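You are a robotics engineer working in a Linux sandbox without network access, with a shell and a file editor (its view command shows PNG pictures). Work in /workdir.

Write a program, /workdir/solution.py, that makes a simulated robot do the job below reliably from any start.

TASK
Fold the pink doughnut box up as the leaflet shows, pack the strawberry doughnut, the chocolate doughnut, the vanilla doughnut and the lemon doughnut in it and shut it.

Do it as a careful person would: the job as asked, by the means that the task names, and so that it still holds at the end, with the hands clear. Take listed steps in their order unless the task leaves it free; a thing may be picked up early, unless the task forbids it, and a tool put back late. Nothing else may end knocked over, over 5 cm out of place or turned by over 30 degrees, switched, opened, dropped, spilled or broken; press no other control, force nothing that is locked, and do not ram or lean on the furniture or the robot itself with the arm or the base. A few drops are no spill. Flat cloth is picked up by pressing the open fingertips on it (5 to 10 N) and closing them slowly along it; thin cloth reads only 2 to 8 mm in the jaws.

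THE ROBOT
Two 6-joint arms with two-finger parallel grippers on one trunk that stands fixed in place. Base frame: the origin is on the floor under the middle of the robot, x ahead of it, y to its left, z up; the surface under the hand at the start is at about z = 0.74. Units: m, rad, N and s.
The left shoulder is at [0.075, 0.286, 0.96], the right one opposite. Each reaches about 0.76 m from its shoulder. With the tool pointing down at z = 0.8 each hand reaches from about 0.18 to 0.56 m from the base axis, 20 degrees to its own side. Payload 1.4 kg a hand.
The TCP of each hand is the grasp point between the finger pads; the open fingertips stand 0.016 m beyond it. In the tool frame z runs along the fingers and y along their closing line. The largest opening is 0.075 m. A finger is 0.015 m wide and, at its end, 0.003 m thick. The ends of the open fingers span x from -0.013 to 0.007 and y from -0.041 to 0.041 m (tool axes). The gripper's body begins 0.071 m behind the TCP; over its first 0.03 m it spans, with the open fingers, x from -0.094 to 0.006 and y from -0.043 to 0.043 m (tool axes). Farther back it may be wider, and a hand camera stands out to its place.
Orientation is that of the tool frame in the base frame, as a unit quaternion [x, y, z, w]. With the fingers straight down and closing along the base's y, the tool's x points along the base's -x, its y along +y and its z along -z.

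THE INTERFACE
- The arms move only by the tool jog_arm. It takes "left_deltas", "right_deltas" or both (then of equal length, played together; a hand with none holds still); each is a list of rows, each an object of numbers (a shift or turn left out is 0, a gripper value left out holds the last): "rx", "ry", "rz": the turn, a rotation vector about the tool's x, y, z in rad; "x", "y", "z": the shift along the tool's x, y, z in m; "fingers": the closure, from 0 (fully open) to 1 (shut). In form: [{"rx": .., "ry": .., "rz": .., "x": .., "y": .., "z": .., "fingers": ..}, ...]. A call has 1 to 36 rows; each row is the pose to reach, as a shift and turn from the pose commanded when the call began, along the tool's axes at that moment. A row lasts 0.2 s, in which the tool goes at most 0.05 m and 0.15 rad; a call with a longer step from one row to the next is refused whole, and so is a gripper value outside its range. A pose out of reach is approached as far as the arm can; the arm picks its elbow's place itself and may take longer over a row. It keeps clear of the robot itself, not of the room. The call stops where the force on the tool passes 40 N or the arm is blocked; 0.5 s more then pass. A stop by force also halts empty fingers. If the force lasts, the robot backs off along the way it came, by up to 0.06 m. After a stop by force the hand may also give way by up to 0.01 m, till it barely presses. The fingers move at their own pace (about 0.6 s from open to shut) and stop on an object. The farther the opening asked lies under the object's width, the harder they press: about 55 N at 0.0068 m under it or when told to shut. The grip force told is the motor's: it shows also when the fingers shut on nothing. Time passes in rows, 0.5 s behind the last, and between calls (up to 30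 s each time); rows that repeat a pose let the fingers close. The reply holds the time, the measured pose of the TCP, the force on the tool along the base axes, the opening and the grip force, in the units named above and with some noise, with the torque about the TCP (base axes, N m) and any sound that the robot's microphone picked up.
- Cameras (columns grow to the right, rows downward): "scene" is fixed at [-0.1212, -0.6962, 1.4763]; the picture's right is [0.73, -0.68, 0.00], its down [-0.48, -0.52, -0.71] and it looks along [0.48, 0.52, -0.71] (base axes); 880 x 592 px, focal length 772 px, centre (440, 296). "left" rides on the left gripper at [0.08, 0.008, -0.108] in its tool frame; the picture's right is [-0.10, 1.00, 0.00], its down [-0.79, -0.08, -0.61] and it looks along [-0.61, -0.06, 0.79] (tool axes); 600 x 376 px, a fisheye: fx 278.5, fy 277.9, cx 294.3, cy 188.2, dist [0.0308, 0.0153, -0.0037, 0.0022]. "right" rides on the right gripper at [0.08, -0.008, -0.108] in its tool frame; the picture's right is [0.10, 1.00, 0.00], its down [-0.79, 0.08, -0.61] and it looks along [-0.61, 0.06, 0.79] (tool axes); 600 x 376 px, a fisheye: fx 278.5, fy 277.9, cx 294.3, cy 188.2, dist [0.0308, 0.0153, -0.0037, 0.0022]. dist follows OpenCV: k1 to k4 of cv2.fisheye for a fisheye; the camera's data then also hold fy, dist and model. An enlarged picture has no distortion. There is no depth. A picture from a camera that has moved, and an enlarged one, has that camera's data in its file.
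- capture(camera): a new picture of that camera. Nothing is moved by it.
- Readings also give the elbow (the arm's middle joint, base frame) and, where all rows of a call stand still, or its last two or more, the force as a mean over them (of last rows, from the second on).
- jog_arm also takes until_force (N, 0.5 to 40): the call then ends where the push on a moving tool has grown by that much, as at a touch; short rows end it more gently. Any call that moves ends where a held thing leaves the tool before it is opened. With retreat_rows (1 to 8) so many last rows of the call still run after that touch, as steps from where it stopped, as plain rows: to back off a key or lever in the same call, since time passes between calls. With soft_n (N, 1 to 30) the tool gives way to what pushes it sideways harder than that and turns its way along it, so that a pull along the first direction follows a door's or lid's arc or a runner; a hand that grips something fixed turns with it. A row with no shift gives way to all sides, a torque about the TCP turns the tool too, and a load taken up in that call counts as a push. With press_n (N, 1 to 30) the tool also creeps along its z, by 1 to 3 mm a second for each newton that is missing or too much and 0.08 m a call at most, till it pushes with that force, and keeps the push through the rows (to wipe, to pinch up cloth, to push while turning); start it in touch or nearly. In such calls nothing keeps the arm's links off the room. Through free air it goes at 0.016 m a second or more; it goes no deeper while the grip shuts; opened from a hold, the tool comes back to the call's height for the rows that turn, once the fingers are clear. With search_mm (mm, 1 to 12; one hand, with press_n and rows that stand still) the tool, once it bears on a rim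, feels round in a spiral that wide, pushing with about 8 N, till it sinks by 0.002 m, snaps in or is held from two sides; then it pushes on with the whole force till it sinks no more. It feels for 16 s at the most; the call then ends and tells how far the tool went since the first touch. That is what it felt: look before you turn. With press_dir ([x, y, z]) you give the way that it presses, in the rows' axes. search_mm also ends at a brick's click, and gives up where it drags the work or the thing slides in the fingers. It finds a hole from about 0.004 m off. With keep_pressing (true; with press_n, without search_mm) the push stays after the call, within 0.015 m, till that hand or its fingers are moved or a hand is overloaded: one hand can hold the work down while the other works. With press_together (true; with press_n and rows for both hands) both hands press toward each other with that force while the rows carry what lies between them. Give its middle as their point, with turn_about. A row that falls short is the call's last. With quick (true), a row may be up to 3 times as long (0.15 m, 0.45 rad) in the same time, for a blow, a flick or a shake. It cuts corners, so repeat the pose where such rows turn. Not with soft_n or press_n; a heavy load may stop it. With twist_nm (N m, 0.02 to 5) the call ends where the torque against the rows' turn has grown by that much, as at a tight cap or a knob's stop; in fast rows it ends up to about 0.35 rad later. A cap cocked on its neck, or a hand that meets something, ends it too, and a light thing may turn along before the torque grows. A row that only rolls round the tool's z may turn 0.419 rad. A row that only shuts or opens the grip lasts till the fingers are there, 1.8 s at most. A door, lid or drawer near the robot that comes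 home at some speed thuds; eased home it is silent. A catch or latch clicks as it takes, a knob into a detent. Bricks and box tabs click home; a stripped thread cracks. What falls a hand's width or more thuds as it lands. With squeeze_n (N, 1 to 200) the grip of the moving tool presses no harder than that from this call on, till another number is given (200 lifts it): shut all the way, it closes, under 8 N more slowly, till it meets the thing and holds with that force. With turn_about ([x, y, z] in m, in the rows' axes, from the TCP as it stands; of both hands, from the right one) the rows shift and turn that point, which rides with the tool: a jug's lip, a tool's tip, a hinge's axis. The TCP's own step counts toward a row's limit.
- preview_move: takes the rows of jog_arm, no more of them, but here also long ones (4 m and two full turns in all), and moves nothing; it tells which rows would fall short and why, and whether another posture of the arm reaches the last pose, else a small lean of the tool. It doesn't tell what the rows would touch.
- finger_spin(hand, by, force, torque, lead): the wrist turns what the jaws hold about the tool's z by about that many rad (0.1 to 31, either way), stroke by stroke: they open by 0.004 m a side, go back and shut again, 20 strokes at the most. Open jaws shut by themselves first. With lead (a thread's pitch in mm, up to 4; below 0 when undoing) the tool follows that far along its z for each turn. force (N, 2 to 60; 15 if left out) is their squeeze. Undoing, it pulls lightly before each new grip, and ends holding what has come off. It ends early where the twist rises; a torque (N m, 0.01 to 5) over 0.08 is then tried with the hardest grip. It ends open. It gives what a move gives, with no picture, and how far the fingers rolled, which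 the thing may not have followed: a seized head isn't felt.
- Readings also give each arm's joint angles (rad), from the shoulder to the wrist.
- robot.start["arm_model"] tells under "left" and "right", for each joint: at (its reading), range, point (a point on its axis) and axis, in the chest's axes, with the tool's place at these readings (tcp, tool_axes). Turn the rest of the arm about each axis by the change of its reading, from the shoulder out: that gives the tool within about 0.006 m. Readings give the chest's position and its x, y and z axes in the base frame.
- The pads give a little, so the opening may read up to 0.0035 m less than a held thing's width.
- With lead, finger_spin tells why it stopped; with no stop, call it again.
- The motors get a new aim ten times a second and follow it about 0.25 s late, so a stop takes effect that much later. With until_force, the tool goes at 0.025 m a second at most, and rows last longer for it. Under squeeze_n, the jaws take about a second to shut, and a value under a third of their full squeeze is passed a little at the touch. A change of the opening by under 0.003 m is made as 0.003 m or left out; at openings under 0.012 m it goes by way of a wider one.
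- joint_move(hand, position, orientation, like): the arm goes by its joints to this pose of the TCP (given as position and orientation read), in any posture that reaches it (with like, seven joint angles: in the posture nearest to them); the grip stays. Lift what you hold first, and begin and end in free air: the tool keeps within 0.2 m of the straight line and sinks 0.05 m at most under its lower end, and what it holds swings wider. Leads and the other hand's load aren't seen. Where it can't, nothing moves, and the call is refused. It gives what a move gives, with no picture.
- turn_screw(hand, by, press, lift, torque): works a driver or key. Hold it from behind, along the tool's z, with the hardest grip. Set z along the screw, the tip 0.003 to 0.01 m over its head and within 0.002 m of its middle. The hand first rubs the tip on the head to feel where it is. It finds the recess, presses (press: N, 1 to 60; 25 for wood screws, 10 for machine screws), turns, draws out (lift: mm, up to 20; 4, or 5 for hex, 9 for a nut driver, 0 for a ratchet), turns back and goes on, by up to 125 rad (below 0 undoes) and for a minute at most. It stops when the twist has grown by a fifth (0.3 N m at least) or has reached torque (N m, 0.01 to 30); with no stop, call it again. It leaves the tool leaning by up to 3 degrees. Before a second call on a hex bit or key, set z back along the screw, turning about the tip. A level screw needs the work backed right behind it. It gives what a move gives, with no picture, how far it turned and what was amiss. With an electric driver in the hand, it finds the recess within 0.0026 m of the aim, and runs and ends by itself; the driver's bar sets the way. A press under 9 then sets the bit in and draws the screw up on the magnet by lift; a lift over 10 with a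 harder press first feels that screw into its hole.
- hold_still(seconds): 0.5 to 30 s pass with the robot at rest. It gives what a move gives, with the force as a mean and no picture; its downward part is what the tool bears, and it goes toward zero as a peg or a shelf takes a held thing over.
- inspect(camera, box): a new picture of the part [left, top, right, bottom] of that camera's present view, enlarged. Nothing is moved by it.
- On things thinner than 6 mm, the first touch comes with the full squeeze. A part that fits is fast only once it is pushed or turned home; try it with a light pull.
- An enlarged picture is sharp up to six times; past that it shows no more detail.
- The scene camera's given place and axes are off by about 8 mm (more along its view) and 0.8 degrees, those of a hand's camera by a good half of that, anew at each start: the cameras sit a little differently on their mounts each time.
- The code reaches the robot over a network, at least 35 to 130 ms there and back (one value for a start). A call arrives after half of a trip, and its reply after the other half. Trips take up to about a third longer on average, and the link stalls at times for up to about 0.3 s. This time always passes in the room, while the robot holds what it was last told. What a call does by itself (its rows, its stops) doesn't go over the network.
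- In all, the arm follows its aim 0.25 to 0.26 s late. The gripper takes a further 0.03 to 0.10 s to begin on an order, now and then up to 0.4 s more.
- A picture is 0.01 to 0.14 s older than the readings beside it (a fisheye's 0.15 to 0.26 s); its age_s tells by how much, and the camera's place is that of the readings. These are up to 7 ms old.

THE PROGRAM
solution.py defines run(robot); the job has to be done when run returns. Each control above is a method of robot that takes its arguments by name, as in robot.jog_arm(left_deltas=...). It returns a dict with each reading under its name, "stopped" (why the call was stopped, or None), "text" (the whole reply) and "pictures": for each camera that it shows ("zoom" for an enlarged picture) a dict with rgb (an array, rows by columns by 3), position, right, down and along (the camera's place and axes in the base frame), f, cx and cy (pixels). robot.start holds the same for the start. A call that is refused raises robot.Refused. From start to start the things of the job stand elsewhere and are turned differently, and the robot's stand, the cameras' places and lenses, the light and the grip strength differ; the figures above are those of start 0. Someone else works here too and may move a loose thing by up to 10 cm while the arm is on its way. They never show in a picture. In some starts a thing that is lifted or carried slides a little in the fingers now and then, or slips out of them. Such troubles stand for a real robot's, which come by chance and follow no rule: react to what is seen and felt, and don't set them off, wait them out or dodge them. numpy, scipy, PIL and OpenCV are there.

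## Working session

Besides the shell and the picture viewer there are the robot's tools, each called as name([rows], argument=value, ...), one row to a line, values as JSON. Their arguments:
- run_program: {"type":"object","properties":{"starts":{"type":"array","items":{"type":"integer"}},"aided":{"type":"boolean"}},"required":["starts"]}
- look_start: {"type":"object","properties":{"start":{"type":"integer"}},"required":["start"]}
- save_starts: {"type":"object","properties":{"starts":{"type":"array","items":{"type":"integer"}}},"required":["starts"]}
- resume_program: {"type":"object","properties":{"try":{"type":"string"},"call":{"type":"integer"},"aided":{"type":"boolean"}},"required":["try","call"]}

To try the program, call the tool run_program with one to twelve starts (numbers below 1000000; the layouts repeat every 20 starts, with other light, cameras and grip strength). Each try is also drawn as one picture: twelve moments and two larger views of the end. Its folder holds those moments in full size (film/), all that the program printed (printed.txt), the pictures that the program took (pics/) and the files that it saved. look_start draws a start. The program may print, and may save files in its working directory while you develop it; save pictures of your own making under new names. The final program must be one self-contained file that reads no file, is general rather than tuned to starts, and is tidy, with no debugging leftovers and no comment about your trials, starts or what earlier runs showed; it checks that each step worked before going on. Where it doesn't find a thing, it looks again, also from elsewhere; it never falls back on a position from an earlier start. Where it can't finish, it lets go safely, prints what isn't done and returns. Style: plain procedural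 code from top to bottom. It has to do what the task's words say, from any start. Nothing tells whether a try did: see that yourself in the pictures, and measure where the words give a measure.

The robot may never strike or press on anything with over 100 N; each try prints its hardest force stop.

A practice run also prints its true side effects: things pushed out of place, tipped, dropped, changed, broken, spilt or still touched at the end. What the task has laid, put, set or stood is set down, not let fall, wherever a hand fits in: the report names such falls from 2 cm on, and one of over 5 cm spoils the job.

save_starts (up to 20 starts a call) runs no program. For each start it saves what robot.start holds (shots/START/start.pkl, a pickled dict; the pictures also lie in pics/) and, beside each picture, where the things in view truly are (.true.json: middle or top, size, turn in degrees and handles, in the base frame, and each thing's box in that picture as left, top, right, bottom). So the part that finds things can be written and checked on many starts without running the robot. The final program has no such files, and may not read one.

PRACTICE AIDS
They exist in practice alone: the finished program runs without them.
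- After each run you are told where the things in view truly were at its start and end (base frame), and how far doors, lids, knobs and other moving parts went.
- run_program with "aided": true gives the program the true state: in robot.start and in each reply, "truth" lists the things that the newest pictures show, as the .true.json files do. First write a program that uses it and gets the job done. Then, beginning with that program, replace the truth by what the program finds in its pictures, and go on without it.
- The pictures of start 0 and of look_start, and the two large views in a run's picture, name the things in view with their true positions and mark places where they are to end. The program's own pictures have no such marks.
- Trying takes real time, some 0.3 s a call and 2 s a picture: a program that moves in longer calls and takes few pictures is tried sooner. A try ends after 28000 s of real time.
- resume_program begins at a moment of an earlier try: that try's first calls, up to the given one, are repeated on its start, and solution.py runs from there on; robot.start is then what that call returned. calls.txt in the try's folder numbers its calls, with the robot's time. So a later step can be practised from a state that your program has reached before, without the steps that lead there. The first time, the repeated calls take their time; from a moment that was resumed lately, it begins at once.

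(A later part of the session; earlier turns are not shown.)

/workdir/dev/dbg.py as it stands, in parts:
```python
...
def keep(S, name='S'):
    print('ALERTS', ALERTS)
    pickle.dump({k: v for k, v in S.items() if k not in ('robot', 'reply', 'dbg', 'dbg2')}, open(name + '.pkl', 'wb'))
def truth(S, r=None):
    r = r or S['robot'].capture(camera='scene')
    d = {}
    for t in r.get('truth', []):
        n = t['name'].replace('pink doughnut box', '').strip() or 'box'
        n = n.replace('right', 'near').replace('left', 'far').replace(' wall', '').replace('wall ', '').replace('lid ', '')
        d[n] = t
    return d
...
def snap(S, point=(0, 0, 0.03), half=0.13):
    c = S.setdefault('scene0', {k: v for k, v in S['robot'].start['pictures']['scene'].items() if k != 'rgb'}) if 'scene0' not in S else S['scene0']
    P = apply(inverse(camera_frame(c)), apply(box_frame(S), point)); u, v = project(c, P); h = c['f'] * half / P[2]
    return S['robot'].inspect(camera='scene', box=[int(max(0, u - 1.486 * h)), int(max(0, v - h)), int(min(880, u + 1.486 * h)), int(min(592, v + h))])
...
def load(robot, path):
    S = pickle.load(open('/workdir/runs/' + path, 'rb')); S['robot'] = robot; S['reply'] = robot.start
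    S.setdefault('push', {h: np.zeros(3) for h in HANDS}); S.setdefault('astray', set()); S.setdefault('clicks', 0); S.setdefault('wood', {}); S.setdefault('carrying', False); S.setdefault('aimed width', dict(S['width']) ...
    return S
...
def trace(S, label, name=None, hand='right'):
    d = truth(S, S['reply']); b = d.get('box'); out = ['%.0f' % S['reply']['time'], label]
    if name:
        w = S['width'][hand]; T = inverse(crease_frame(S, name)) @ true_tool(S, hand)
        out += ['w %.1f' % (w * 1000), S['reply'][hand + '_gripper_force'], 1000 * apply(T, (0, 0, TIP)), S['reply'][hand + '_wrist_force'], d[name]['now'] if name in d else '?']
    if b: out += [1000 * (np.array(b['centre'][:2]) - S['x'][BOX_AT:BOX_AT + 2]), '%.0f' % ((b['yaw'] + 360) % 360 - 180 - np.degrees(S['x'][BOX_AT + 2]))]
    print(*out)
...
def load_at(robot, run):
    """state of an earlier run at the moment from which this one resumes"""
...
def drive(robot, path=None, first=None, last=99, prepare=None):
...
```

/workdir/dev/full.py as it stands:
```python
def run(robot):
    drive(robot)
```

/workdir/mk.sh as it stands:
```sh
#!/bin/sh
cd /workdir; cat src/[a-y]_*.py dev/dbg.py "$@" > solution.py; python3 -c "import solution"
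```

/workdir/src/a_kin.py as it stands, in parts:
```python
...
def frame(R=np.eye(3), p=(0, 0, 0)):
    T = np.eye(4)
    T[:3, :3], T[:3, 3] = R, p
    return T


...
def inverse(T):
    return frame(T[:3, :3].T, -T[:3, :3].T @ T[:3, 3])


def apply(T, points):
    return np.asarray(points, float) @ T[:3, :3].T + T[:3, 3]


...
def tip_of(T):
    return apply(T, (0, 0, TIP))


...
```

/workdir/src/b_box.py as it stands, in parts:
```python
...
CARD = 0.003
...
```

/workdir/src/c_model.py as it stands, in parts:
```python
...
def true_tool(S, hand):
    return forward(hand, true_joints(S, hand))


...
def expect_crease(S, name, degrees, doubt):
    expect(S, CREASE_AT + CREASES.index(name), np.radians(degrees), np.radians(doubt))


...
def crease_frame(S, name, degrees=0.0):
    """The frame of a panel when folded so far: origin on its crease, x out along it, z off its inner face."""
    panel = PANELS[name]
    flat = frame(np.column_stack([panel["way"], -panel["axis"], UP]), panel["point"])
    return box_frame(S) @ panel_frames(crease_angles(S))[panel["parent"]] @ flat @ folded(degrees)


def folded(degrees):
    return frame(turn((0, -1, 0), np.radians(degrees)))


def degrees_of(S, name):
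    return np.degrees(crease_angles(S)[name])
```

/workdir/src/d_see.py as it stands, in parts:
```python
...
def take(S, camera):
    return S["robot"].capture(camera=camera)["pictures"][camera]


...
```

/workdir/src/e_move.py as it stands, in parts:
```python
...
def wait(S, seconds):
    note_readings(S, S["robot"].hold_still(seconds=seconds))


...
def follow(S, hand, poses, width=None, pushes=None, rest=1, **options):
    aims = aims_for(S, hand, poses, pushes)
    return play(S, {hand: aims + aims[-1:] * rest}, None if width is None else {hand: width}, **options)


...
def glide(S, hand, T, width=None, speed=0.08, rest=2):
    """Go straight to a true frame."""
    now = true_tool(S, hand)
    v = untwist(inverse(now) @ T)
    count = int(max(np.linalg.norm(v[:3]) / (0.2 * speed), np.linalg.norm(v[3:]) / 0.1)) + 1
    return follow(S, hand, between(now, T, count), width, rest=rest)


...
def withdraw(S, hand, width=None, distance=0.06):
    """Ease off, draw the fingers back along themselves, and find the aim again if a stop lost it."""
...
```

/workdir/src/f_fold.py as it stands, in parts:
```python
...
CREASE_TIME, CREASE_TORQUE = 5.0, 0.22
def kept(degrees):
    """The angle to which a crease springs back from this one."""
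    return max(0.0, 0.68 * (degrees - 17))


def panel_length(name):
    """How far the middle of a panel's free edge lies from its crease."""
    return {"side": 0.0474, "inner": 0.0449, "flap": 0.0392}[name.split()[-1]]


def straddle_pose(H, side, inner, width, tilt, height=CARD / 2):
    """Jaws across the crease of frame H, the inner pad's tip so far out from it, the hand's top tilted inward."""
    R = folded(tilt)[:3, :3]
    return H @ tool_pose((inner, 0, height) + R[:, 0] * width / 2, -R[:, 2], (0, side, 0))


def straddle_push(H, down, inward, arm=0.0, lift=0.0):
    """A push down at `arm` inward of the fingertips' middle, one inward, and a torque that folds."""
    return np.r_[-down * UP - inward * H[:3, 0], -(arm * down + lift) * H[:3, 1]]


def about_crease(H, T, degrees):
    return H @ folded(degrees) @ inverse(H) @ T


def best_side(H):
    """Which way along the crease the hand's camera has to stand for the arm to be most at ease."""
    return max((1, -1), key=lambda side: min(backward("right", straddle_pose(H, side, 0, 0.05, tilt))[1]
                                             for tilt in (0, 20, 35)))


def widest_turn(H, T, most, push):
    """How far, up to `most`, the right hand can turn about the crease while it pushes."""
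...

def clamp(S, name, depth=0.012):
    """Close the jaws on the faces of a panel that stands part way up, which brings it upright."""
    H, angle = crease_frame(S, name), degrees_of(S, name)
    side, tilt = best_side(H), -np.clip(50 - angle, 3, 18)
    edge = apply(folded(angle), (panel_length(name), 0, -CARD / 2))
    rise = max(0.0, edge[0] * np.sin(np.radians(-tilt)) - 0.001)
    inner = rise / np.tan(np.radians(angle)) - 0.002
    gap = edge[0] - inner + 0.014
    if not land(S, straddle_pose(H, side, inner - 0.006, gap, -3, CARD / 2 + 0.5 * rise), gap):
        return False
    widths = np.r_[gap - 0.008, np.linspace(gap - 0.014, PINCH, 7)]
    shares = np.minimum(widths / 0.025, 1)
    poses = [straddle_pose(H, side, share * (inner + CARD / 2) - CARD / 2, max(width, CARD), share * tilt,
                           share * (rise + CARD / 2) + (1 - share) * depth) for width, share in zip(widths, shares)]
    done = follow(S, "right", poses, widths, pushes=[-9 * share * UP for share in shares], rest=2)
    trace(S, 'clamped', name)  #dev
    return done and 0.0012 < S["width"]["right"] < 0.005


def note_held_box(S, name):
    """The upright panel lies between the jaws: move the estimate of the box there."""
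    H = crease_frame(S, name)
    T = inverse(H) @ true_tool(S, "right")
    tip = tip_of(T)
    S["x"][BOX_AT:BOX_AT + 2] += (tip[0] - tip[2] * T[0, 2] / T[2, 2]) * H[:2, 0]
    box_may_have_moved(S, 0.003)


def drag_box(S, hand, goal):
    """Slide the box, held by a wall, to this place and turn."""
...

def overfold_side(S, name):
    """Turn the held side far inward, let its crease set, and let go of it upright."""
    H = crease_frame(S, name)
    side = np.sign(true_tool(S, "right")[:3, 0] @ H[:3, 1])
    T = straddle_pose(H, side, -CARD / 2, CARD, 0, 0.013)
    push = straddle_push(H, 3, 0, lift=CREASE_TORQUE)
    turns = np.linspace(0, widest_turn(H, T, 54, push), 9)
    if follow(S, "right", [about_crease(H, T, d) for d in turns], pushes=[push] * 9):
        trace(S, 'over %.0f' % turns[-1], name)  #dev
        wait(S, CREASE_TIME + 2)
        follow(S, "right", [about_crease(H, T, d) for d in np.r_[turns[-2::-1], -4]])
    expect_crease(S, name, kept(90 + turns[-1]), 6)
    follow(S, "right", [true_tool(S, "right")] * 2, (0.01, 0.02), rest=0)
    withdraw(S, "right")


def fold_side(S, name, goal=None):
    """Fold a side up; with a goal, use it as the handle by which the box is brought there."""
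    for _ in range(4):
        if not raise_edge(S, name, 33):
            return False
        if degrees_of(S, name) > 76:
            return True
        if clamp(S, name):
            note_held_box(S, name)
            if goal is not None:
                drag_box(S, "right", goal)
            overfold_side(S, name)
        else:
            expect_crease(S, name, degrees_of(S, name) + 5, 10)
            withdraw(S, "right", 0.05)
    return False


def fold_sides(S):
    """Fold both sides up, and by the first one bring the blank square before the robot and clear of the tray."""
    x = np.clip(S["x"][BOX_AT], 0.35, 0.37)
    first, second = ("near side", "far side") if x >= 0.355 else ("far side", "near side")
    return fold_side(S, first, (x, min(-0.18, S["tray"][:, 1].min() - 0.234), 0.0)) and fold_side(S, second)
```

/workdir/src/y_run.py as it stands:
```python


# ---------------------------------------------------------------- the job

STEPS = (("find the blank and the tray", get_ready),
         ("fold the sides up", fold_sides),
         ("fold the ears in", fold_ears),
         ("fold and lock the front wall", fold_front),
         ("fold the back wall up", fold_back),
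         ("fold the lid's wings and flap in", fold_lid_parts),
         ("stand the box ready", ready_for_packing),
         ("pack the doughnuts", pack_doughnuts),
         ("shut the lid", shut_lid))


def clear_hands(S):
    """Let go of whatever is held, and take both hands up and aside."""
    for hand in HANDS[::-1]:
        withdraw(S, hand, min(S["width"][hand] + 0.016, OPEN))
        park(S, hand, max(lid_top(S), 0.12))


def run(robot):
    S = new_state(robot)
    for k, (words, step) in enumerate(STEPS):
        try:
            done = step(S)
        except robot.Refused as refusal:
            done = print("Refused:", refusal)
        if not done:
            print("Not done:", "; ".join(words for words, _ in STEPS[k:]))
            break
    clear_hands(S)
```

View /workdir/runs/057_start0/film.png

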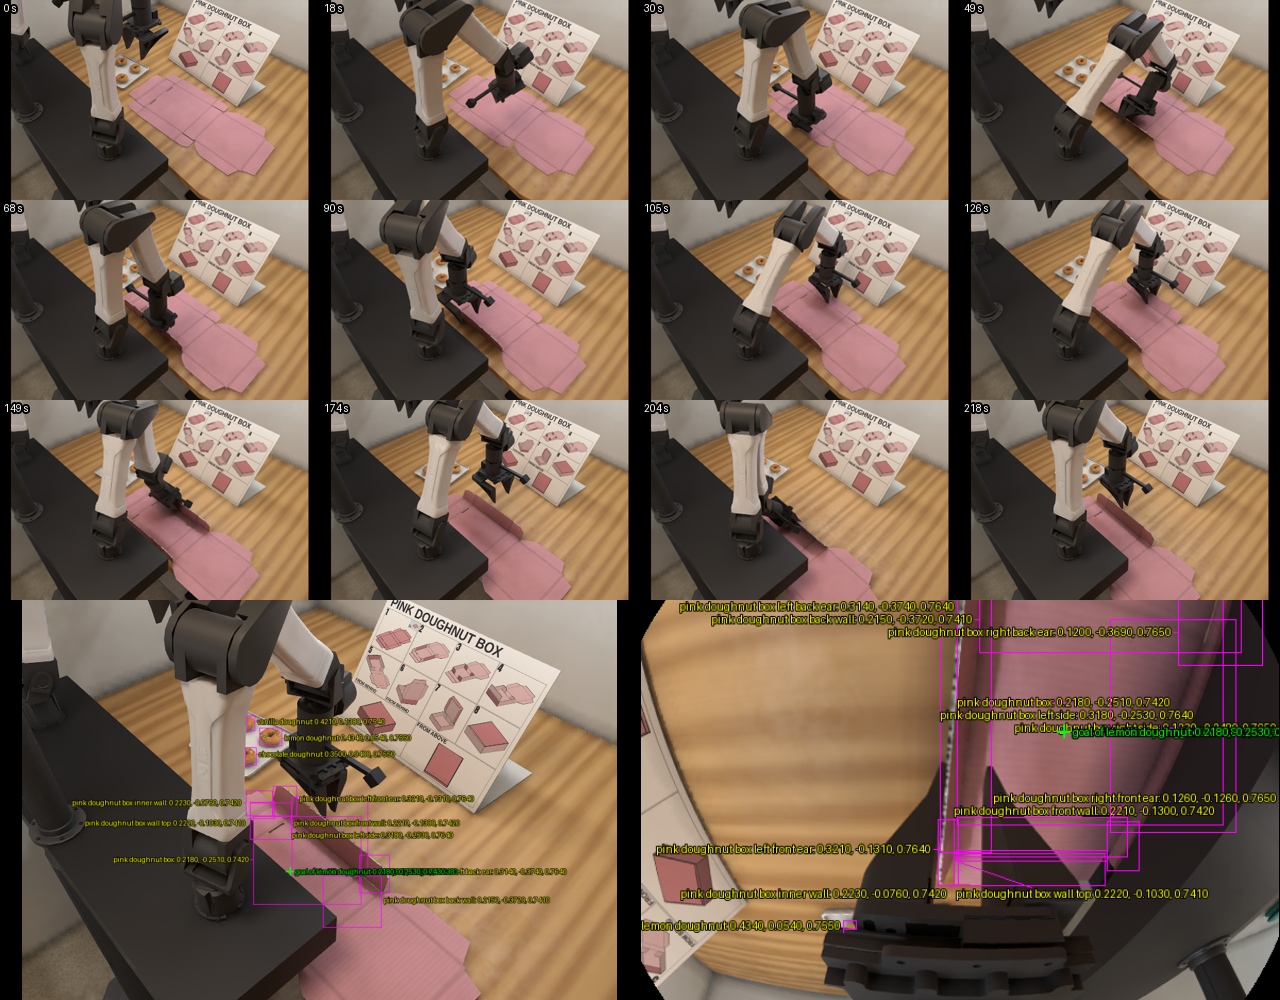

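```bash
cd /workdir && python3 - <<'E'
p='src/f_fold.py'
s=open(p).read()
s=s.replace('def clamp(S, name, depth=0.012):','def clamp(S, name, depth=0.019):')
a=s.index('def overfold_side'); b=s.index('def fold_side(')
s=s[:a]+'''def overfold_side(S, name):
    """Turn the held side far inward, let its crease set, and let go of it upright."""
    H = crease_frame(S, name)
    held = inverse(H) @ true_tool(S, "right")
    T = straddle_pose(H, np.sign(held[1, 0]), -CARD / 2, CARD, 0, max(tip_of(held)[2], 0.015))
    push = straddle_push(H, 3, 0, lift=CREASE_TORQUE)
    turns = np.linspace(0, widest_turn(H, T, 54, push), 9)
    if follow(S, "right", [about_crease(H, T, d) for d in turns], pushes=[push] * 9):
        trace(S, 'over %.0f' % turns[-1], name)  #dev
        wait(S, CREASE_TIME + 2)
    reached = np.degrees(np.arcsin(true_tool(S, "right")[:3, 2] @ H[:3, 0]))
    follow(S, "right", [about_crease(H, T, d) for d in np.linspace(0.9 * reached, -4, 9)])
    expect_crease(S, name, kept(90 + reached), 6)
    follow(S, "right", [true_tool(S, "right")] * 2, (0.01, 0.02), rest=0)
    withdraw(S, "right")


'''+s[b:]
s=s.replace('''def fold_side(S, name, goal=None):
    """Fold a side up; with a goal, use it as the handle by which the box is brought there."""
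    for _ in range(4):''','''def fold_side(S, name, goal):
    """Fold a side up, and use it as the handle by which the box is brought to the goal."""
    for _ in range(5):''')
s=s.replace('''            if goal is not None:
                drag_box(S, "right", goal)
''','''            drag_box(S, "right", goal)
''')
s=s.replace('''    """Fold both sides up, and by the first one bring''','''    """Fold both sides up, and bring''')
s=s.replace('''    first, second = ("near side", "far side") if x >= 0.355 else ("far side", "near side")
    return fold_side(S, first, (x, min(-0.18, S["tray"][:, 1].min() - 0.234), 0.0)) and fold_side(S, second)''',
'''    goal = (x, min(-0.18, S["tray"][:, 1].min() - 0.234), 0.0)
    return all(fold_side(S, name, goal) for name in ("near side", "far side")[::1 if x >= 0.355 else -1])''')
open(p,'w').write(s)
E
cat > dev/res.sh <<'E'
#!/bin/sh
# res.sh RUN K [LAST]: build a program that resumes at checkpoint K of RUN; prints the call
cd /workdir; printf "def run(robot):\n    drive(robot, '$1/S$2.pkl', last=${3:-99})\n" > dev/res.py; ./mk.sh dev/res.py
python3 -c "import pickle; print('call', pickle.load(open('runs/$1/S$2.pkl','rb'))['calls'])"
E
chmod +x dev/res.sh; dev/res.sh 057_start0 1; sed -n 9,13p runs/057_start0/calls.txt
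```

```text
call 11
9 18.1 s inspect
10 18.2 s capture
11 19.3 s hold_still
12 22.7 s jog_arm
13 22.8 s capture
```

resume_program(try="057_start0", call=11, aided=true)

```text
start 0: the program ran to its end; ended at 251 s after 117 calls; force stops 5, the hardest at 55 N; side effects: none; picture: runs/058_start0/film.png
truly, at the start (base frame, m): pink doughnut box middle [0.413, -0.238, 0.741], turned -176.0 degrees; strawberry doughnut middle [0.336, 0.124, 0.755], turned -171.0 degrees; pink doughnut box inside top [0.413, -0.24, 0.743], turned -176.0 degrees; chocolate doughnut middle [0.35, 0.04, 0.755], turned -101.0 degrees; vanilla doughnut middle [0.421, 0.138, 0.754], turned -31.0 degrees; lemon doughnut middle [0.434, 0.054, 0.755], turned 39.0 degrees; pink doughnut box right front ear middle [0.289, -0.124, 0.741], turned to -0.0 degrees (shut 90.0, open 0.0); pink doughnut box right side middle [0.298, -0.247, 0.741], turned to 0.0 degrees (shut 90.0, open 0.0); pink doughnut box front wall middle [0.404, -0.118, 0.741], turned to -0.0 degrees (shut 90.0, open 0.0); pink doughnut box wall top middle [0.402, -0.09, 0.741], turned to 0.0 degrees (shut 90.0, open 0.0); doughnut tray middle [0.385, 0.089, 0.745], turned -81.0 degrees; pink doughnut box inner wall middle [0.4, -0.064, 0.741], turned to 0.0 degrees (shut 90.0, open 0.0); pink doughnut box left front ear middle [0.519, -0.108, 0.741], turned to -0.0 degrees (shut 90.0, open 0.0); pink doughnut box right back ear middle [0.307, -0.366, 0.741], turned to 0.0 degrees (shut 90.0, open 0.0); pink doughnut box left side middle [0.528, -0.23, 0.741], turned to 0.0 degrees (shut 90.0, open 0.0); pink doughnut box back wall middle [0.422, -0.359, 0.741], turned to 0.0 degrees (shut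 90.0, open 0.0)
truly, at the end (base frame, m): pink doughnut box middle [0.344, -0.247, 0.741], turned -179.0 degrees; strawberry doughnut middle [0.336, 0.124, 0.755], turned -171.0 degrees; pink doughnut box inside top [0.344, -0.248, 0.743], turned -179.0 degrees; chocolate doughnut middle [0.35, 0.04, 0.755], turned -101.0 degrees; vanilla doughnut middle [0.421, 0.138, 0.754], turned -31.0 degrees; lemon doughnut middle [0.434, 0.054, 0.755], turned 39.0 degrees; pink doughnut box left side middle [0.444, -0.246, 0.764], turned to 68.3 degrees (shut 90.0, open 0.0); pink doughnut box left back ear middle [0.445, -0.366, 0.764], turned to 0.1 degrees (shut 90.0, open 0.0); pink doughnut box left front ear middle [0.442, -0.123, 0.764], turned to 0.4 degrees (shut 90.0, open 0.0); pink doughnut box back wall middle [0.345, -0.368, 0.742], turned to 0.3 degrees (shut 90.0, open 0.0); pink doughnut box front wall middle [0.342, -0.126, 0.742], turned to 0.1 degrees (shut 90.0, open 0.0); pink doughnut box wall top middle [0.342, -0.099, 0.742], turned to -0.1 degrees (shut 90.0, open 0.0); pink doughnut box right side middle [0.246, -0.248, 0.765], turned to 75.7 degrees (shut 90.0, open 0.0); pink doughnut box inner wall middle [0.342, -0.072, 0.742], turned to -0.0 degrees (shut 90.0, open 0.0); doughnut box leaflet middle [0.689, -0.197, 0.873], turned -94.0 degrees; pink doughnut box right back ear middle [0.247, -0.368, 0.765], turned to -0.7 degrees (shut 90.0, open 0.0)
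truly, parts that move: pink doughnut box right front ear turns from 90 (shut) to 0 (open) degrees: -0 at the start, -0.2 to -0 on the way, -0.2 at the end; pink doughnut box right side turns from 90 (shut) to 0 (open) degrees: 0 at the start, 0 to 130.8 on the way, 75.7 at the end; pink doughnut box front wall turns from 90 (shut) to 0 (open) degrees: -0 at the start, -0 to 0.5 on the way, 0.1 at the end; pink doughnut box wall top turns from 90 (shut) to 0 (open) degrees: 0 at the start, -0.1 to 0 on the way, -0.1 at the end; pink doughnut box inner wall turns from 90 (shut) to 0 (open) degrees: 0 at the start, 0 to 0 on the way, -0 at the end; pink doughnut box left front ear turns from 90 (shut) to 0 (open) degrees: -0 at the start, -0 to 0.5 on the way, 0.4 at the end; pink doughnut box right back ear turns from 90 (shut) to 0 (open) degrees: 0 at the start, -0.7 to 0 on the way, -0.7 at the end; pink doughnut box left side turns from 90 (shut) to 0 (open) degrees: 0 at the start, 0 to 121.2 on the way, 68.3 at the end
-0
63 hover near 0.96  [ 429.9 -236. ] 4.1 ([0.414, -0.239], 4.0)
70 shut w 39.8 8.8 [18.5  1.2  1.6] [-3.8, 0.8, 26.7] 31.7 [-15.9  -3. ] -0
73 turned 44 w 38.4 1.4 [13.9  0.1 19.4] [2.0, -0.3, 14.0] 76.0 [-15.9  -3. ] -0
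78 held w 38.4 2.3 [14.1  0.1 19.6] [0.9, -0.9, 14.0] 76.3 [-15.9  -3. ] -0
83 hover near 0.99  [ 430.8 -236.1] 4.0 ([0.415, -0.239], 4.0)
89 clamped w 2.1 55.0 [-7.8  0.1 20. ] [-3.0, 0.1, 1.2] 83.0 [-7.8 -3.9] 0
94 over 50 w 2.8 55.1 [-24.5  -3.   15.3] [-4.4, 0.5, 8.8] 129.8 [6.2 0.9] 0
114 hover near 0.98  [ 376.1 -244. ] -0.0 ([0.362, -0.248], 0.0)
118 hover near 1.00  [ 378.8 -245.7] -0.1 ([0.362, -0.248], 0.0)
124 shut w 46.1 22.7 [19.3  4.3  1.2] [9.1, 3.1, 28.8] 0.9 [-18.8  -2.3] 0
127 turned 44 w 44.5 14.3 [15.4  5.4 19.2] [-4.7, 0.1, 22.6] 46.5 [-18.8  -2.3] 0
132 held w 44.5 13.8 [16.   4.7 19.6] [-4.4, 0.6, 20.4] 47.2 [-18.8  -2.3] 0
138 hover near 0.99  [ 377.  -245.8] 0.1 ([0.36, -0.248], 0.0)
145 shut w 43.5 14.5 [14.9  3.2  1.9] [7.9, 1.1, 29.0] 24.9 [-20.   -3.2] -0
147 turned 44 w 41.0 0.9 [ 9.9  4.  18.4] [-6.7, 0.3, 23.0] 73.5 [-20.   -3.2] -0
152 held w 41.0 0.2 [10.5  4.3 18.7] [-6.5, -1.0, 21.5] 74.2 [-20.   -3.2] -0
157 hover near 1.00  [ 373.8 -246.3] 0.5 ([0.356, -0.249], 0.0)
164 clamped w 2.1 55.0 [-10.8  -1.6  15.1] [4.3, 0.5, -0.9] 82.0 [-28.8  -5.7] 0
176 hover near 0.99  [ 354.9 -249.7] 2.2 ([0.336, -0.252], 2.0)
182 clamped w 2.1 54.8 [-6.2 -1.4 14.6] [4.7, 0.2, -0.9] 83.9 [-23.9  -3.3] -0
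196 hover near 0.99  [ 356.3 -248. ] 1.5 ([0.338, -0.25], 1.0)
202 clamped w 2.2 38.3 [-3.6 -1.5 15.4] [3.9, 0.6, -1.8] 84.2 [-21.3  -2. ] -0
214 hover near 0.98  [ 361.4 -245. ] 1.3 ([0.342, -0.247], 1.0)
220 clamped w 2.2 41.1 [-4.2 -0.4 14.2] [4.2, 0.2, -1.3] 84.4 [-21.4  -1. ] -0
232 hover near 0.98  [ 361.3 -242.9] 1.6 ([0.342, -0.244], 2.0)
238 clamped w 2.2 41.6 [-3.9 -1.  15. ] [4.9, 0.4, -1.1] 84.4 [-21.3  -1.1] 0
249 STEP 1 False [75.7, 68.3, -0.7, 0.1, '?', 0.4, 0.1, -0.1, -0.0, 0.3, '?', '?', '?', '?'] [-19.    0.1] 0
ALERTS ['72 stopped in row 6 (right hand): the held thing left the tool; the comma', '168 stopped in row 9 (right hand): the force on the tool passed its limit ', '188 stopped in row 10 (right hand): the force on the tool passed its limit', '206 stopped in row 10 (right hand): the force on the tool passed its limit', '224 stopped in row 9 (right hand): the force on the tool passed its limit ', '243 stopped in row 10 (right hand): the force on the tool passed its limit']
1:FAILED@128/250s/cpu4
```

```bash
cd /workdir && grep -n " 16[0-9]\.[0-9] s" runs/058_start0/calls.txt; cat > dev/exp37.py <<'E'
def run(robot):
    S = load_at(robot, '058_start0'); name = 'far side'
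    H = crease_frame(S, name)
    held = inverse(H) @ true_tool(S, "right")
    print(tip_of(held) * 1000, held[:3, :3])
    T = straddle_pose(H, np.sign(held[1, 0]), -CARD / 2, CARD, 0, max(tip_of(held)[2], 0.015))
    push = straddle_push(H, 3, 0, lift=CREASE_TORQUE)
    for d in (0, 14, 28, 36, 42, 46, 50, 54):
        ok = follow(S, "right", [about_crease(H, T, d)], pushes=[push], rest=2)
        F = inverse(H) @ true_tool(S, 'right')
        trace(S, '%d tilt %.1f' % (d, np.degrees(np.arcsin(F[0, 2]))), name); print('   q', S['q']['right'] * 57.3, (S['aim']['right'] - S['q']['right']) * 1000, S['reply']['right_torque'], truth(S)['box']['tilt'])
        if d in (42, 50) or not ok: snap(S, (0.04, 0, 0.05), 0.13); take(S, 'right')
        if not ok: break
    keep(S)
E
./mk.sh dev/exp37.py
```

```text
75:75 160.9 s jog_arm
76:76 163.5 s jog_arm
77:77 165.3 s jog_arm
78:78 168.1 s jog_arm
```

resume_program(try="058_start0", call=77, aided=true)

```text
start 0: the program ran to its end; ended at 177 s after 22 calls; force stops 1, the hardest at 66 N; side effects: doughnut box is still touched; doughnut box left side is still touched; picture: runs/059_start0/film.png
truly, at the start (base frame, m): pink doughnut box middle [0.413, -0.238, 0.741], turned -176.0 degrees; strawberry doughnut middle [0.336, 0.124, 0.755], turned -171.0 degrees; pink doughnut box inside top [0.413, -0.24, 0.743], turned -176.0 degrees; chocolate doughnut middle [0.35, 0.04, 0.755], turned -101.0 degrees; vanilla doughnut middle [0.421, 0.138, 0.754], turned -31.0 degrees; lemon doughnut middle [0.434, 0.054, 0.755], turned 39.0 degrees; pink doughnut box right front ear middle [0.289, -0.124, 0.741], turned to -0.0 degrees (shut 90.0, open 0.0); pink doughnut box right side middle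 [0.298, -0.247, 0.741], turned to 0.0 degrees (shut 90.0, open 0.0); pink doughnut box front wall middle [0.404, -0.118, 0.741], turned to -0.0 degrees (shut 90.0, open 0.0); pink doughnut box wall top middle [0.402, -0.09, 0.741], turned to 0.0 degrees (shut 90.0, open 0.0); doughnut tray middle [0.385, 0.089, 0.745], turned -81.0 degrees; pink doughnut box inner wall middle [0.4, -0.064, 0.741], turned to 0.0 degrees (shut 90.0, open 0.0); pink doughnut box left front ear middle [0.519, -0.108, 0.741], turned to -0.0 degrees (shut 90.0, open 0.0); pink doughnut box right back ear middle [0.307, -0.366, 0.741], turned to 0.0 degrees (shut 90.0, open 0.0); pink doughnut box left side middle [0.528, -0.23, 0.741], turned to 0.0 degrees (shut 90.0, open 0.0); pink doughnut box back wall middle [0.422, -0.359, 0.741], turned to 0.0 degrees (shut 90.0, open 0.0)
truly, at the end (base frame, m): pink doughnut box middle [0.329, -0.254, 0.746], turned -177.0 degrees; strawberry doughnut middle [0.336, 0.124, 0.755], turned -171.0 degrees; pink doughnut box inside top [0.329, -0.256, 0.747], turned -177.0 degrees; chocolate doughnut middle [0.35, 0.04, 0.755], turned -101.0 degrees; vanilla doughnut middle [0.421, 0.138, 0.754], turned -31.0 degrees; lemon doughnut middle [0.434, 0.054, 0.755], turned 39.0 degrees; pink doughnut box left side middle [0.403, -0.251, 0.766], turned to 135.3 degrees (shut 90.0, open 0.0); pink doughnut box left back ear middle [0.409, -0.371, 0.766], turned to -1.7 degrees (shut 90.0, open 0.0); pink doughnut box left front ear middle [0.398, -0.129, 0.767], turned to -1.7 degrees (shut 90.0, open 0.0); pink doughnut box back wall middle [0.335, -0.375, 0.746], turned to 0.5 degrees (shut 90.0, open 0.0); pink doughnut box front wall middle [0.324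, -0.134, 0.746], turned to 0.5 degrees (shut 90.0, open 0.0); pink doughnut box wall top middle [0.323, -0.106, 0.746], turned to -0.1 degrees (shut 90.0, open 0.0); pink doughnut box right side middle [0.231, -0.259, 0.765], turned to 75.9 degrees (shut 90.0, open 0.0); pink doughnut box inner wall middle [0.322, -0.079, 0.746], turned to -0.0 degrees (shut 90.0, open 0.0); pink doughnut box right back ear middle [0.236, -0.379, 0.764], turned to -0.6 degrees (shut 90.0, open 0.0); pink doughnut box right front ear middle [0.226, -0.136, 0.764], turned to -0.2 degrees (shut 90.0, open 0.0)
truly, parts that move: pink doughnut box right front ear turns from 90 (shut) to 0 (open) degrees: -0 at the start, -0.2 to -0 on the way, -0.2 at the end; pink doughnut box right side turns from 90 (shut) to 0 (open) degrees: 0 at the start, 0 to 130.8 on the way, 75.9 at the end; pink doughnut box front wall turns from 90 (shut) to 0 (open) degrees: -0 at the start, -0 to 0.6 on the way, 0.5 at the end; pink doughnut box wall top turns from 90 (shut) to 0 (open) degrees: 0 at the start, -0.1 to 0 on the way, -0.1 at the end; pink doughnut box inner wall turns from 90 (shut) to 0 (open) degrees: 0 at the start, 0 to 0 on the way, -0 at the end; pink doughnut box left front ear turns from 90 (shut) to 0 (open) degrees: -0 at the start, -1.7 to 0.5 on the way, -1.7 at the end; pink doughnut box right back ear turns from 90 (shut) to 0 (open) degrees: 0 at the start, -0.7 to 0 on the way, -0.6 at the end; pink doughnut box left side turns from 90 (shut) to 0 (open) degrees: 0 at the start, 0 to 135.3 on the way, 135.3 at the end
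resumed at 165.3 165.3
[-0.7 -3.   8.2] [[-0.  -1.  -0.1]
 [-1.   0.   0. ]
 [-0.   0.1 -1. ]]
166 0 tilt -2.7 w 2.1 55.0 [-12.1   0.4   7.7] [5.9, -0.1, -0.4] 84.7 [-29.3  -4.6] 0
   q [13.6 43.5 96.1 47.5  1.8 80. ] [  5.  -27.7   9.  -39.5 -15.2  -7. ] [0.08, 0.27, 0.06] 2
168 14 tilt 7.9 w 2.2 55.3 [-29.9  -1.5   6.1] [2.8, 0.9, 3.0] 94.3 [-48.3  -7.6] 0
   q [ 15.5  33.8 115.6  27.8  -1.4  78.6] [   2.8  -20.6   14.5 -105.9  -20.1  -10.1] [-0.02, 0.84, 0.04] 2
170 28 tilt 22.0 w 3.1 55.2 [-29.9  -1.8  12.7] [2.4, 0.9, 14.4] 104.3 [-48.3  -7.6] 0
   q [ 17.5  26.8 131.6   5.4  -5.5  77.3] [   5.8   24.7   25.5 -156.5  -23.4   -3.3] [0.09, 2.69, -0.23] 3
171 36 tilt 30.3 w 5.7 55.0 [-29.2  -1.1   4.5] [0.9, 1.1, 18.3] 112.3 [-48.3  -7.6] 0
   q [ 19.   28.1 139.9 -12.1  -8.6  77.1] [   3.2   44.8   19.  -133.5  -18.1   15.9] [0.2, 3.1, -0.52] 0
172 42 tilt 37.4 w 7.3 54.9 [-30.1  -1.4   4.7] [-5.3, 1.2, 26.4] 117.5 [-48.3  -7.6] 0
   q [ 20.3  29.8 146.  -26.6 -11.6  77. ] [  -1.3   58.1   -0.2 -111.1   -3.8   23.2] [0.54, 3.21, -0.55] 0
174 46 tilt 41.8 w 9.0 55.2 [-29.7  -1.8   5.5] [-8.6, 3.8, 30.4] 119.8 [-48.3  -7.6] 0
   q [ 21.2  32.1 149.  -36.  -13.8  77.3] [  -4.5   66.    -5.5 -110.3    8.4   23.8] [0.64, 3.69, -0.65] 0
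175 50 tilt 47.1 w 12.0 55.4 [-29.1  -1.6   7. ] [-10.6, 4.8, 31.7] 120.8 [-47.3  -7.6] 0
   q [ 22.2  35.9 152.1 -47.8 -16.   77.6] [-14.2  64.5 -20.  -75.6  20.3  27.3] [0.35, 4.37, -1.05] 0
176 54 tilt 51.7 w 2.9 55.3 [-19.5  -0.5  11.1] [0.2, -1.5, 4.1] 135.1 [-33.3  -7.6] 2
   q [ 22.3  39.4 152.6 -56.7 -16.7  79.3] [0. 0. 0. 0. 0. 0.] [0.51, 1.13, 0.19] 3
ALERTS ['176 stopped in row 3 (right hand): the force on the tool passed its limit ']
```

```bash
cd /workdir && python3 - <<'E'
p='src/f_fold.py'
s=open(p).read()
a=s.index('def clamp'); b=s.index('def note_held_box')
s=s[:a]+'''def clamp(S, name):
    """Close the jaws on the faces of a panel that stands part way up, well clear of its crease."""
    H, angle = crease_frame(S, name), degrees_of(S, name)
    side, tilt = best_side(H), -np.clip(54 - angle, 0, 18)
    poses, widths = [], []
    for degrees, play in [(angle, 0.009)] + [(d, 0.0) for d in np.linspace(angle, 90 + tilt, 6)]:
        inner, edge = apply(folded(degrees), [(0.02, 0, CARD / 2), (panel_length(name), 0, -CARD / 2)])
        widths.append((edge - inner) @ folded(tilt)[:3, 0] + 2 * play)
        poses.append(straddle_pose(H, side, inner[0] - play, widths[-1], tilt, inner[2]))
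    done = (glide(S, "right", poses[0] @ frame(p=(0, 0, -0.03)), widths[0], rest=0) and glide(S, "right", poses[0])
            and follow(S, "right", poses[1:], np.array(widths[1:]) - 0.002, rest=3))
    trace(S, 'clamped', name)  #dev
    return done and 0.0012 < S["width"]["right"] < 0.005


'''+s[b:]
a=s.index('def overfold_side'); b=s.index('def fold_side(')
s=s[:a]+'''def overfold_side(S, name):
    """Turn the held side far inward, let its crease set, and let go of it upright."""
    def tilt():
        return np.degrees(np.arcsin(true_tool(S, "right")[:3, 2] @ H[:3, 0]))

    H = crease_frame(S, name)
    held = inverse(H) @ true_tool(S, "right")
    T = straddle_pose(H, np.sign(held[1, 0]), -CARD / 2, CARD, 0, np.clip(tip_of(held)[2], 0.017, 0.025))
    push = straddle_push(H, 3, 0, lift=CREASE_TORQUE)
    turns = np.linspace(tilt(), widest_turn(H, T, 56, push), 11)
    if follow(S, "right", [about_crease(H, T, d) for d in turns], pushes=[push] * 11):
        trace(S, 'over %.0f' % turns[-1], name)  #dev
        wait(S, CREASE_TIME + 2)
    expect_crease(S, name, kept(88 + tilt()), 6)
    follow(S, "right", [about_crease(H, T, d) for d in np.linspace(0.9 * tilt(), -4, 9)])
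    follow(S, "right", [true_tool(S, "right")] * 2, (0.01, 0.02), rest=0)
    withdraw(S, "right")


'''+s[b:]
s=s.replace('''        if degrees_of(S, name) > 76:
            return True
        if clamp''','''        if degrees_of(S, name) > 76 - 2 * attempt:
            return True
        if clamp''').replace('''to the goal."""
    for _ in range(5):''','''to the goal."""
    for attempt in range(5):''')
open(p,'w').write(s)
E
dev/res.sh 057_start0 1
```

```text
call 11
```

resume_program(try="057_start0", call=11, aided=true)

```text
start 0: the program ran to its end; ended at 942 s after 383 calls; force stops 0; side effects: doughnut box is still touched; doughnut box front is still touched; doughnut box inner is still touched; doughnut box right dust is still touched; picture: runs/060_start0/film.png
truly, at the start (base frame, m): pink doughnut box middle [0.413, -0.238, 0.741], turned -176.0 degrees; strawberry doughnut middle [0.336, 0.124, 0.755], turned -171.0 degrees; pink doughnut box inside top [0.413, -0.24, 0.743], turned -176.0 degrees; chocolate doughnut middle [0.35, 0.04, 0.755], turned -101.0 degrees; vanilla doughnut middle [0.421, 0.138, 0.754], turned -31.0 degrees; lemon doughnut middle [0.434, 0.054, 0.755], turned 39.0 degrees; pink doughnut box right front ear middle [0.289, -0.124, 0.741], turned to -0.0 degrees (shut 90.0, open 0.0); pink doughnut box right side middle [0.298, -0.247, 0.741], turned to 0.0 degrees (shut 90.0, open 0.0); pink doughnut box front wall middle [0.404, -0.118, 0.741], turned to -0.0 degrees (shut 90.0, open 0.0); pink doughnut box wall top middle [0.402, -0.09, 0.741], turned to 0.0 degrees (shut 90.0, open 0.0); doughnut tray middle [0.385, 0.089, 0.745], turned -81.0 degrees; pink doughnut box inner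 wall middle [0.4, -0.064, 0.741], turned to 0.0 degrees (shut 90.0, open 0.0); pink doughnut box left front ear middle [0.519, -0.108, 0.741], turned to -0.0 degrees (shut 90.0, open 0.0); pink doughnut box right back ear middle [0.307, -0.366, 0.741], turned to 0.0 degrees (shut 90.0, open 0.0); pink doughnut box left side middle [0.528, -0.23, 0.741], turned to 0.0 degrees (shut 90.0, open 0.0); pink doughnut box back wall middle [0.422, -0.359, 0.741], turned to 0.0 degrees (shut 90.0, open 0.0)
truly, at the end (base frame, m): pink doughnut box middle [0.317, -0.15, 0.76], turned 161.0 degrees; strawberry doughnut middle [0.336, 0.124, 0.755], turned -171.0 degrees; pink doughnut box inside top [0.317, -0.152, 0.761], turned 161.0 degrees; chocolate doughnut middle [0.35, 0.04, 0.755], turned -101.0 degrees; vanilla doughnut middle [0.421, 0.138, 0.754], turned -31.0 degrees; lemon doughnut middle [0.434, 0.054, 0.755], turned 39.0 degrees; pink doughnut box front wall middle [0.351, -0.056, 0.765], turned to 89.7 degrees (shut 90.0, open 0.0); pink doughnut box inner wall middle [0.349, -0.062, 0.768], turned to 102.8 degrees (shut 90.0, open 0.0); pink doughnut box wall top middle [0.351, -0.055, 0.79], turned to 77.5 degrees (shut 90.0, open 0.0); pink doughnut box right front ear middle [0.29, -0.039, 0.766], turned to 89.6 degrees (shut 90.0, open 0.0); pink doughnut box left front ear middle [0.409, -0.08, 0.766], turned to 89.6 degrees (shut 90.0, open 0.0); pink doughnut box lid flap middle [0.262, -0.307, 1.002], turned to -68.2 degrees (shut 90.0, open 0.0); pink doughnut box right side middle [0.232, -0.115, 0.783], turned to 88.6 degrees (shut 90.0, open 0.0); pink doughnut box left side middle [0.406, -0.177, 0.783], turned to 88.7 degrees (shut 90.0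, open 0.0); pink doughnut box lid middle [0.272, -0.278, 0.907], turned to 29.9 degrees (shut 90.0, open 0.0); doughnut tray middle [0.385, 0.089, 0.745], turned -81.0 degrees
truly, parts that move: pink doughnut box right front ear turns from 90 (shut) to 0 (open) degrees: -0 at the start, -5.8 to 153.4 on the way, 89.6 at the end; pink doughnut box right side turns from 90 (shut) to 0 (open) degrees: 0 at the start, 0 to 138.4 on the way, 88.6 at the end; pink doughnut box front wall turns from 90 (shut) to 0 (open) degrees: -0 at the start, -4.3 to 90.8 on the way, 89.7 at the end; pink doughnut box wall top turns from 90 (shut) to 0 (open) degrees: 0 at the start, -0.2 to 80 on the way, 77.5 at the end; pink doughnut box inner wall turns from 90 (shut) to 0 (open) degrees: 0 at the start, 0 to 123.3 on the way, 102.8 at the end; pink doughnut box left front ear turns from 90 (shut) to 0 (open) degrees: -0 at the start, -24.6 to 154.1 on the way, 89.6 at the end; pink doughnut box right back ear turns from 90 (shut) to 0 (open) degrees: 0 at the start, -6 to 154.5 on the way, 90 at the end; pink doughnut box left side turns from 90 (shut) to 0 (open) degrees: 0 at the start, 0 to 146.6 on the way, 88.7 at the end
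15) 58.35906714424939 153.0
713 lid back  near lid 0.57 42/79 inner 92/103 top 87/78 flap -32/-68 lid 19/30 [ 347.8 -130.4] -12.8 ([0.325, -0.14], -14.0)
722 far wing lid near lid 0.57 42/79 inner 92/103 top 87/78 far wing 46/87 flap -32/-68 [ 347.1 -131.1] -13.4 ([0.325, -0.14], -15.0)
732 lid back far wing near lid far wing 0.55 46/78 0/6 inner 92/103 top 86/78 flap -36/-68 lid 13/30 [ 344.6 -130.8] -14.1 ([0.324, -0.141], -15.0)
741 lid back far wing search lid far wing 0.51 73/179 13/64 inner 92/103 top 86/78 flap -36/-68 lid 13/30 [ 344.6 -130.8] -14.1 ([0.323, -0.141], -16.0)
764 lid back far wing search lid far wing 0.33 24/126 13/49 inner 92/103 top 86/78 flap -36/-68 lid 13/30 [ 344.6 -130.8] -14.1 ([0.322, -0.143], -17.0)
far wing [0.345, -0.131, -0.246] (-1, 0, 0) 0.0 116.66666666666667
789 far wing lid search lid far wing 0.33 24/126 13/49 inner 92/103 top 86/78 far wing 0/87 flap -36/-68 [ 336.5 -136.3] -13.1 ([0.321, -0.144], -17.0)
799 lid back far wing search lid far wing 0.47 39/77 0/2 inner 92/103 top 86/78 flap -36/-68 lid 13/30 [ 336.5 -136.3] -13.1 ([0.321, -0.144], -18.0)
824 lid back far wing search lid far wing 0.52 63/151 4/36 inner 92/103 top 86/78 flap -36/-68 lid 13/30 [ 336.5 -136.3] -13.1 ([0.32, -0.146], -18.0)
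848 lid back far wing search lid far wing 0.43 44/96 1/40 inner 92/103 top 86/78 flap -36/-68 lid 13/30 [ 336.5 -136.3] -13.1 ([0.319, -0.147], -18.0)
far wing [0.336, -0.136, -0.229] (-1, 0, 0) 0.0 116.66666666666667
873 far wing lid search lid far wing 0.43 44/96 1/40 inner 92/103 top 86/78 far wing 0/87 flap -36/-68 [ 333.1 -142.5] -13.0 ([0.319, -0.148], -19.0)
883 lid back far wing near lid far wing 0.60 72/104 0/1 inner 92/103 top 86/78 flap -31/-68 lid 4/30 [ 339.5 -140. ] -17.5 ([0.318, -0.148], -19.0)
892 lid back far wing search lid far wing 0.44 34/122 7/40 inner 92/103 top 86/78 flap -31/-68 lid 4/30 [ 339.5 -140. ] -17.5 ([0.318, -0.149], -19.0)
918 lid back far wing search lid far wing 0.27 27/120 5/46 inner 92/103 top 86/78 flap -31/-68 lid 4/30 [ 339.5 -140. ] -17.5 ([0.318, -0.15], -19.0)
918 STEP 5 False [88.6, 88.7, '?', '?', 89.6, 89.6, 89.7, 77.5, 102.8, '?', 29.9, '?', '?', -68.2] [-22.5 -10. ] 11
ALERTS ['421 stopped in row 4 (left hand): the held thing left the tool; the comman', '426 stopped in row 3 (left hand): the held thing left the tool; the comman', '495 short', '528 short', '537 short']
1:ok@86/181s/cpu3 2:ok@161/359s/cpu12 3:ok@259/477s/cpu3 4:ok@313/578s/cpu30 5:FAILED@394/942s/cpu236
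```

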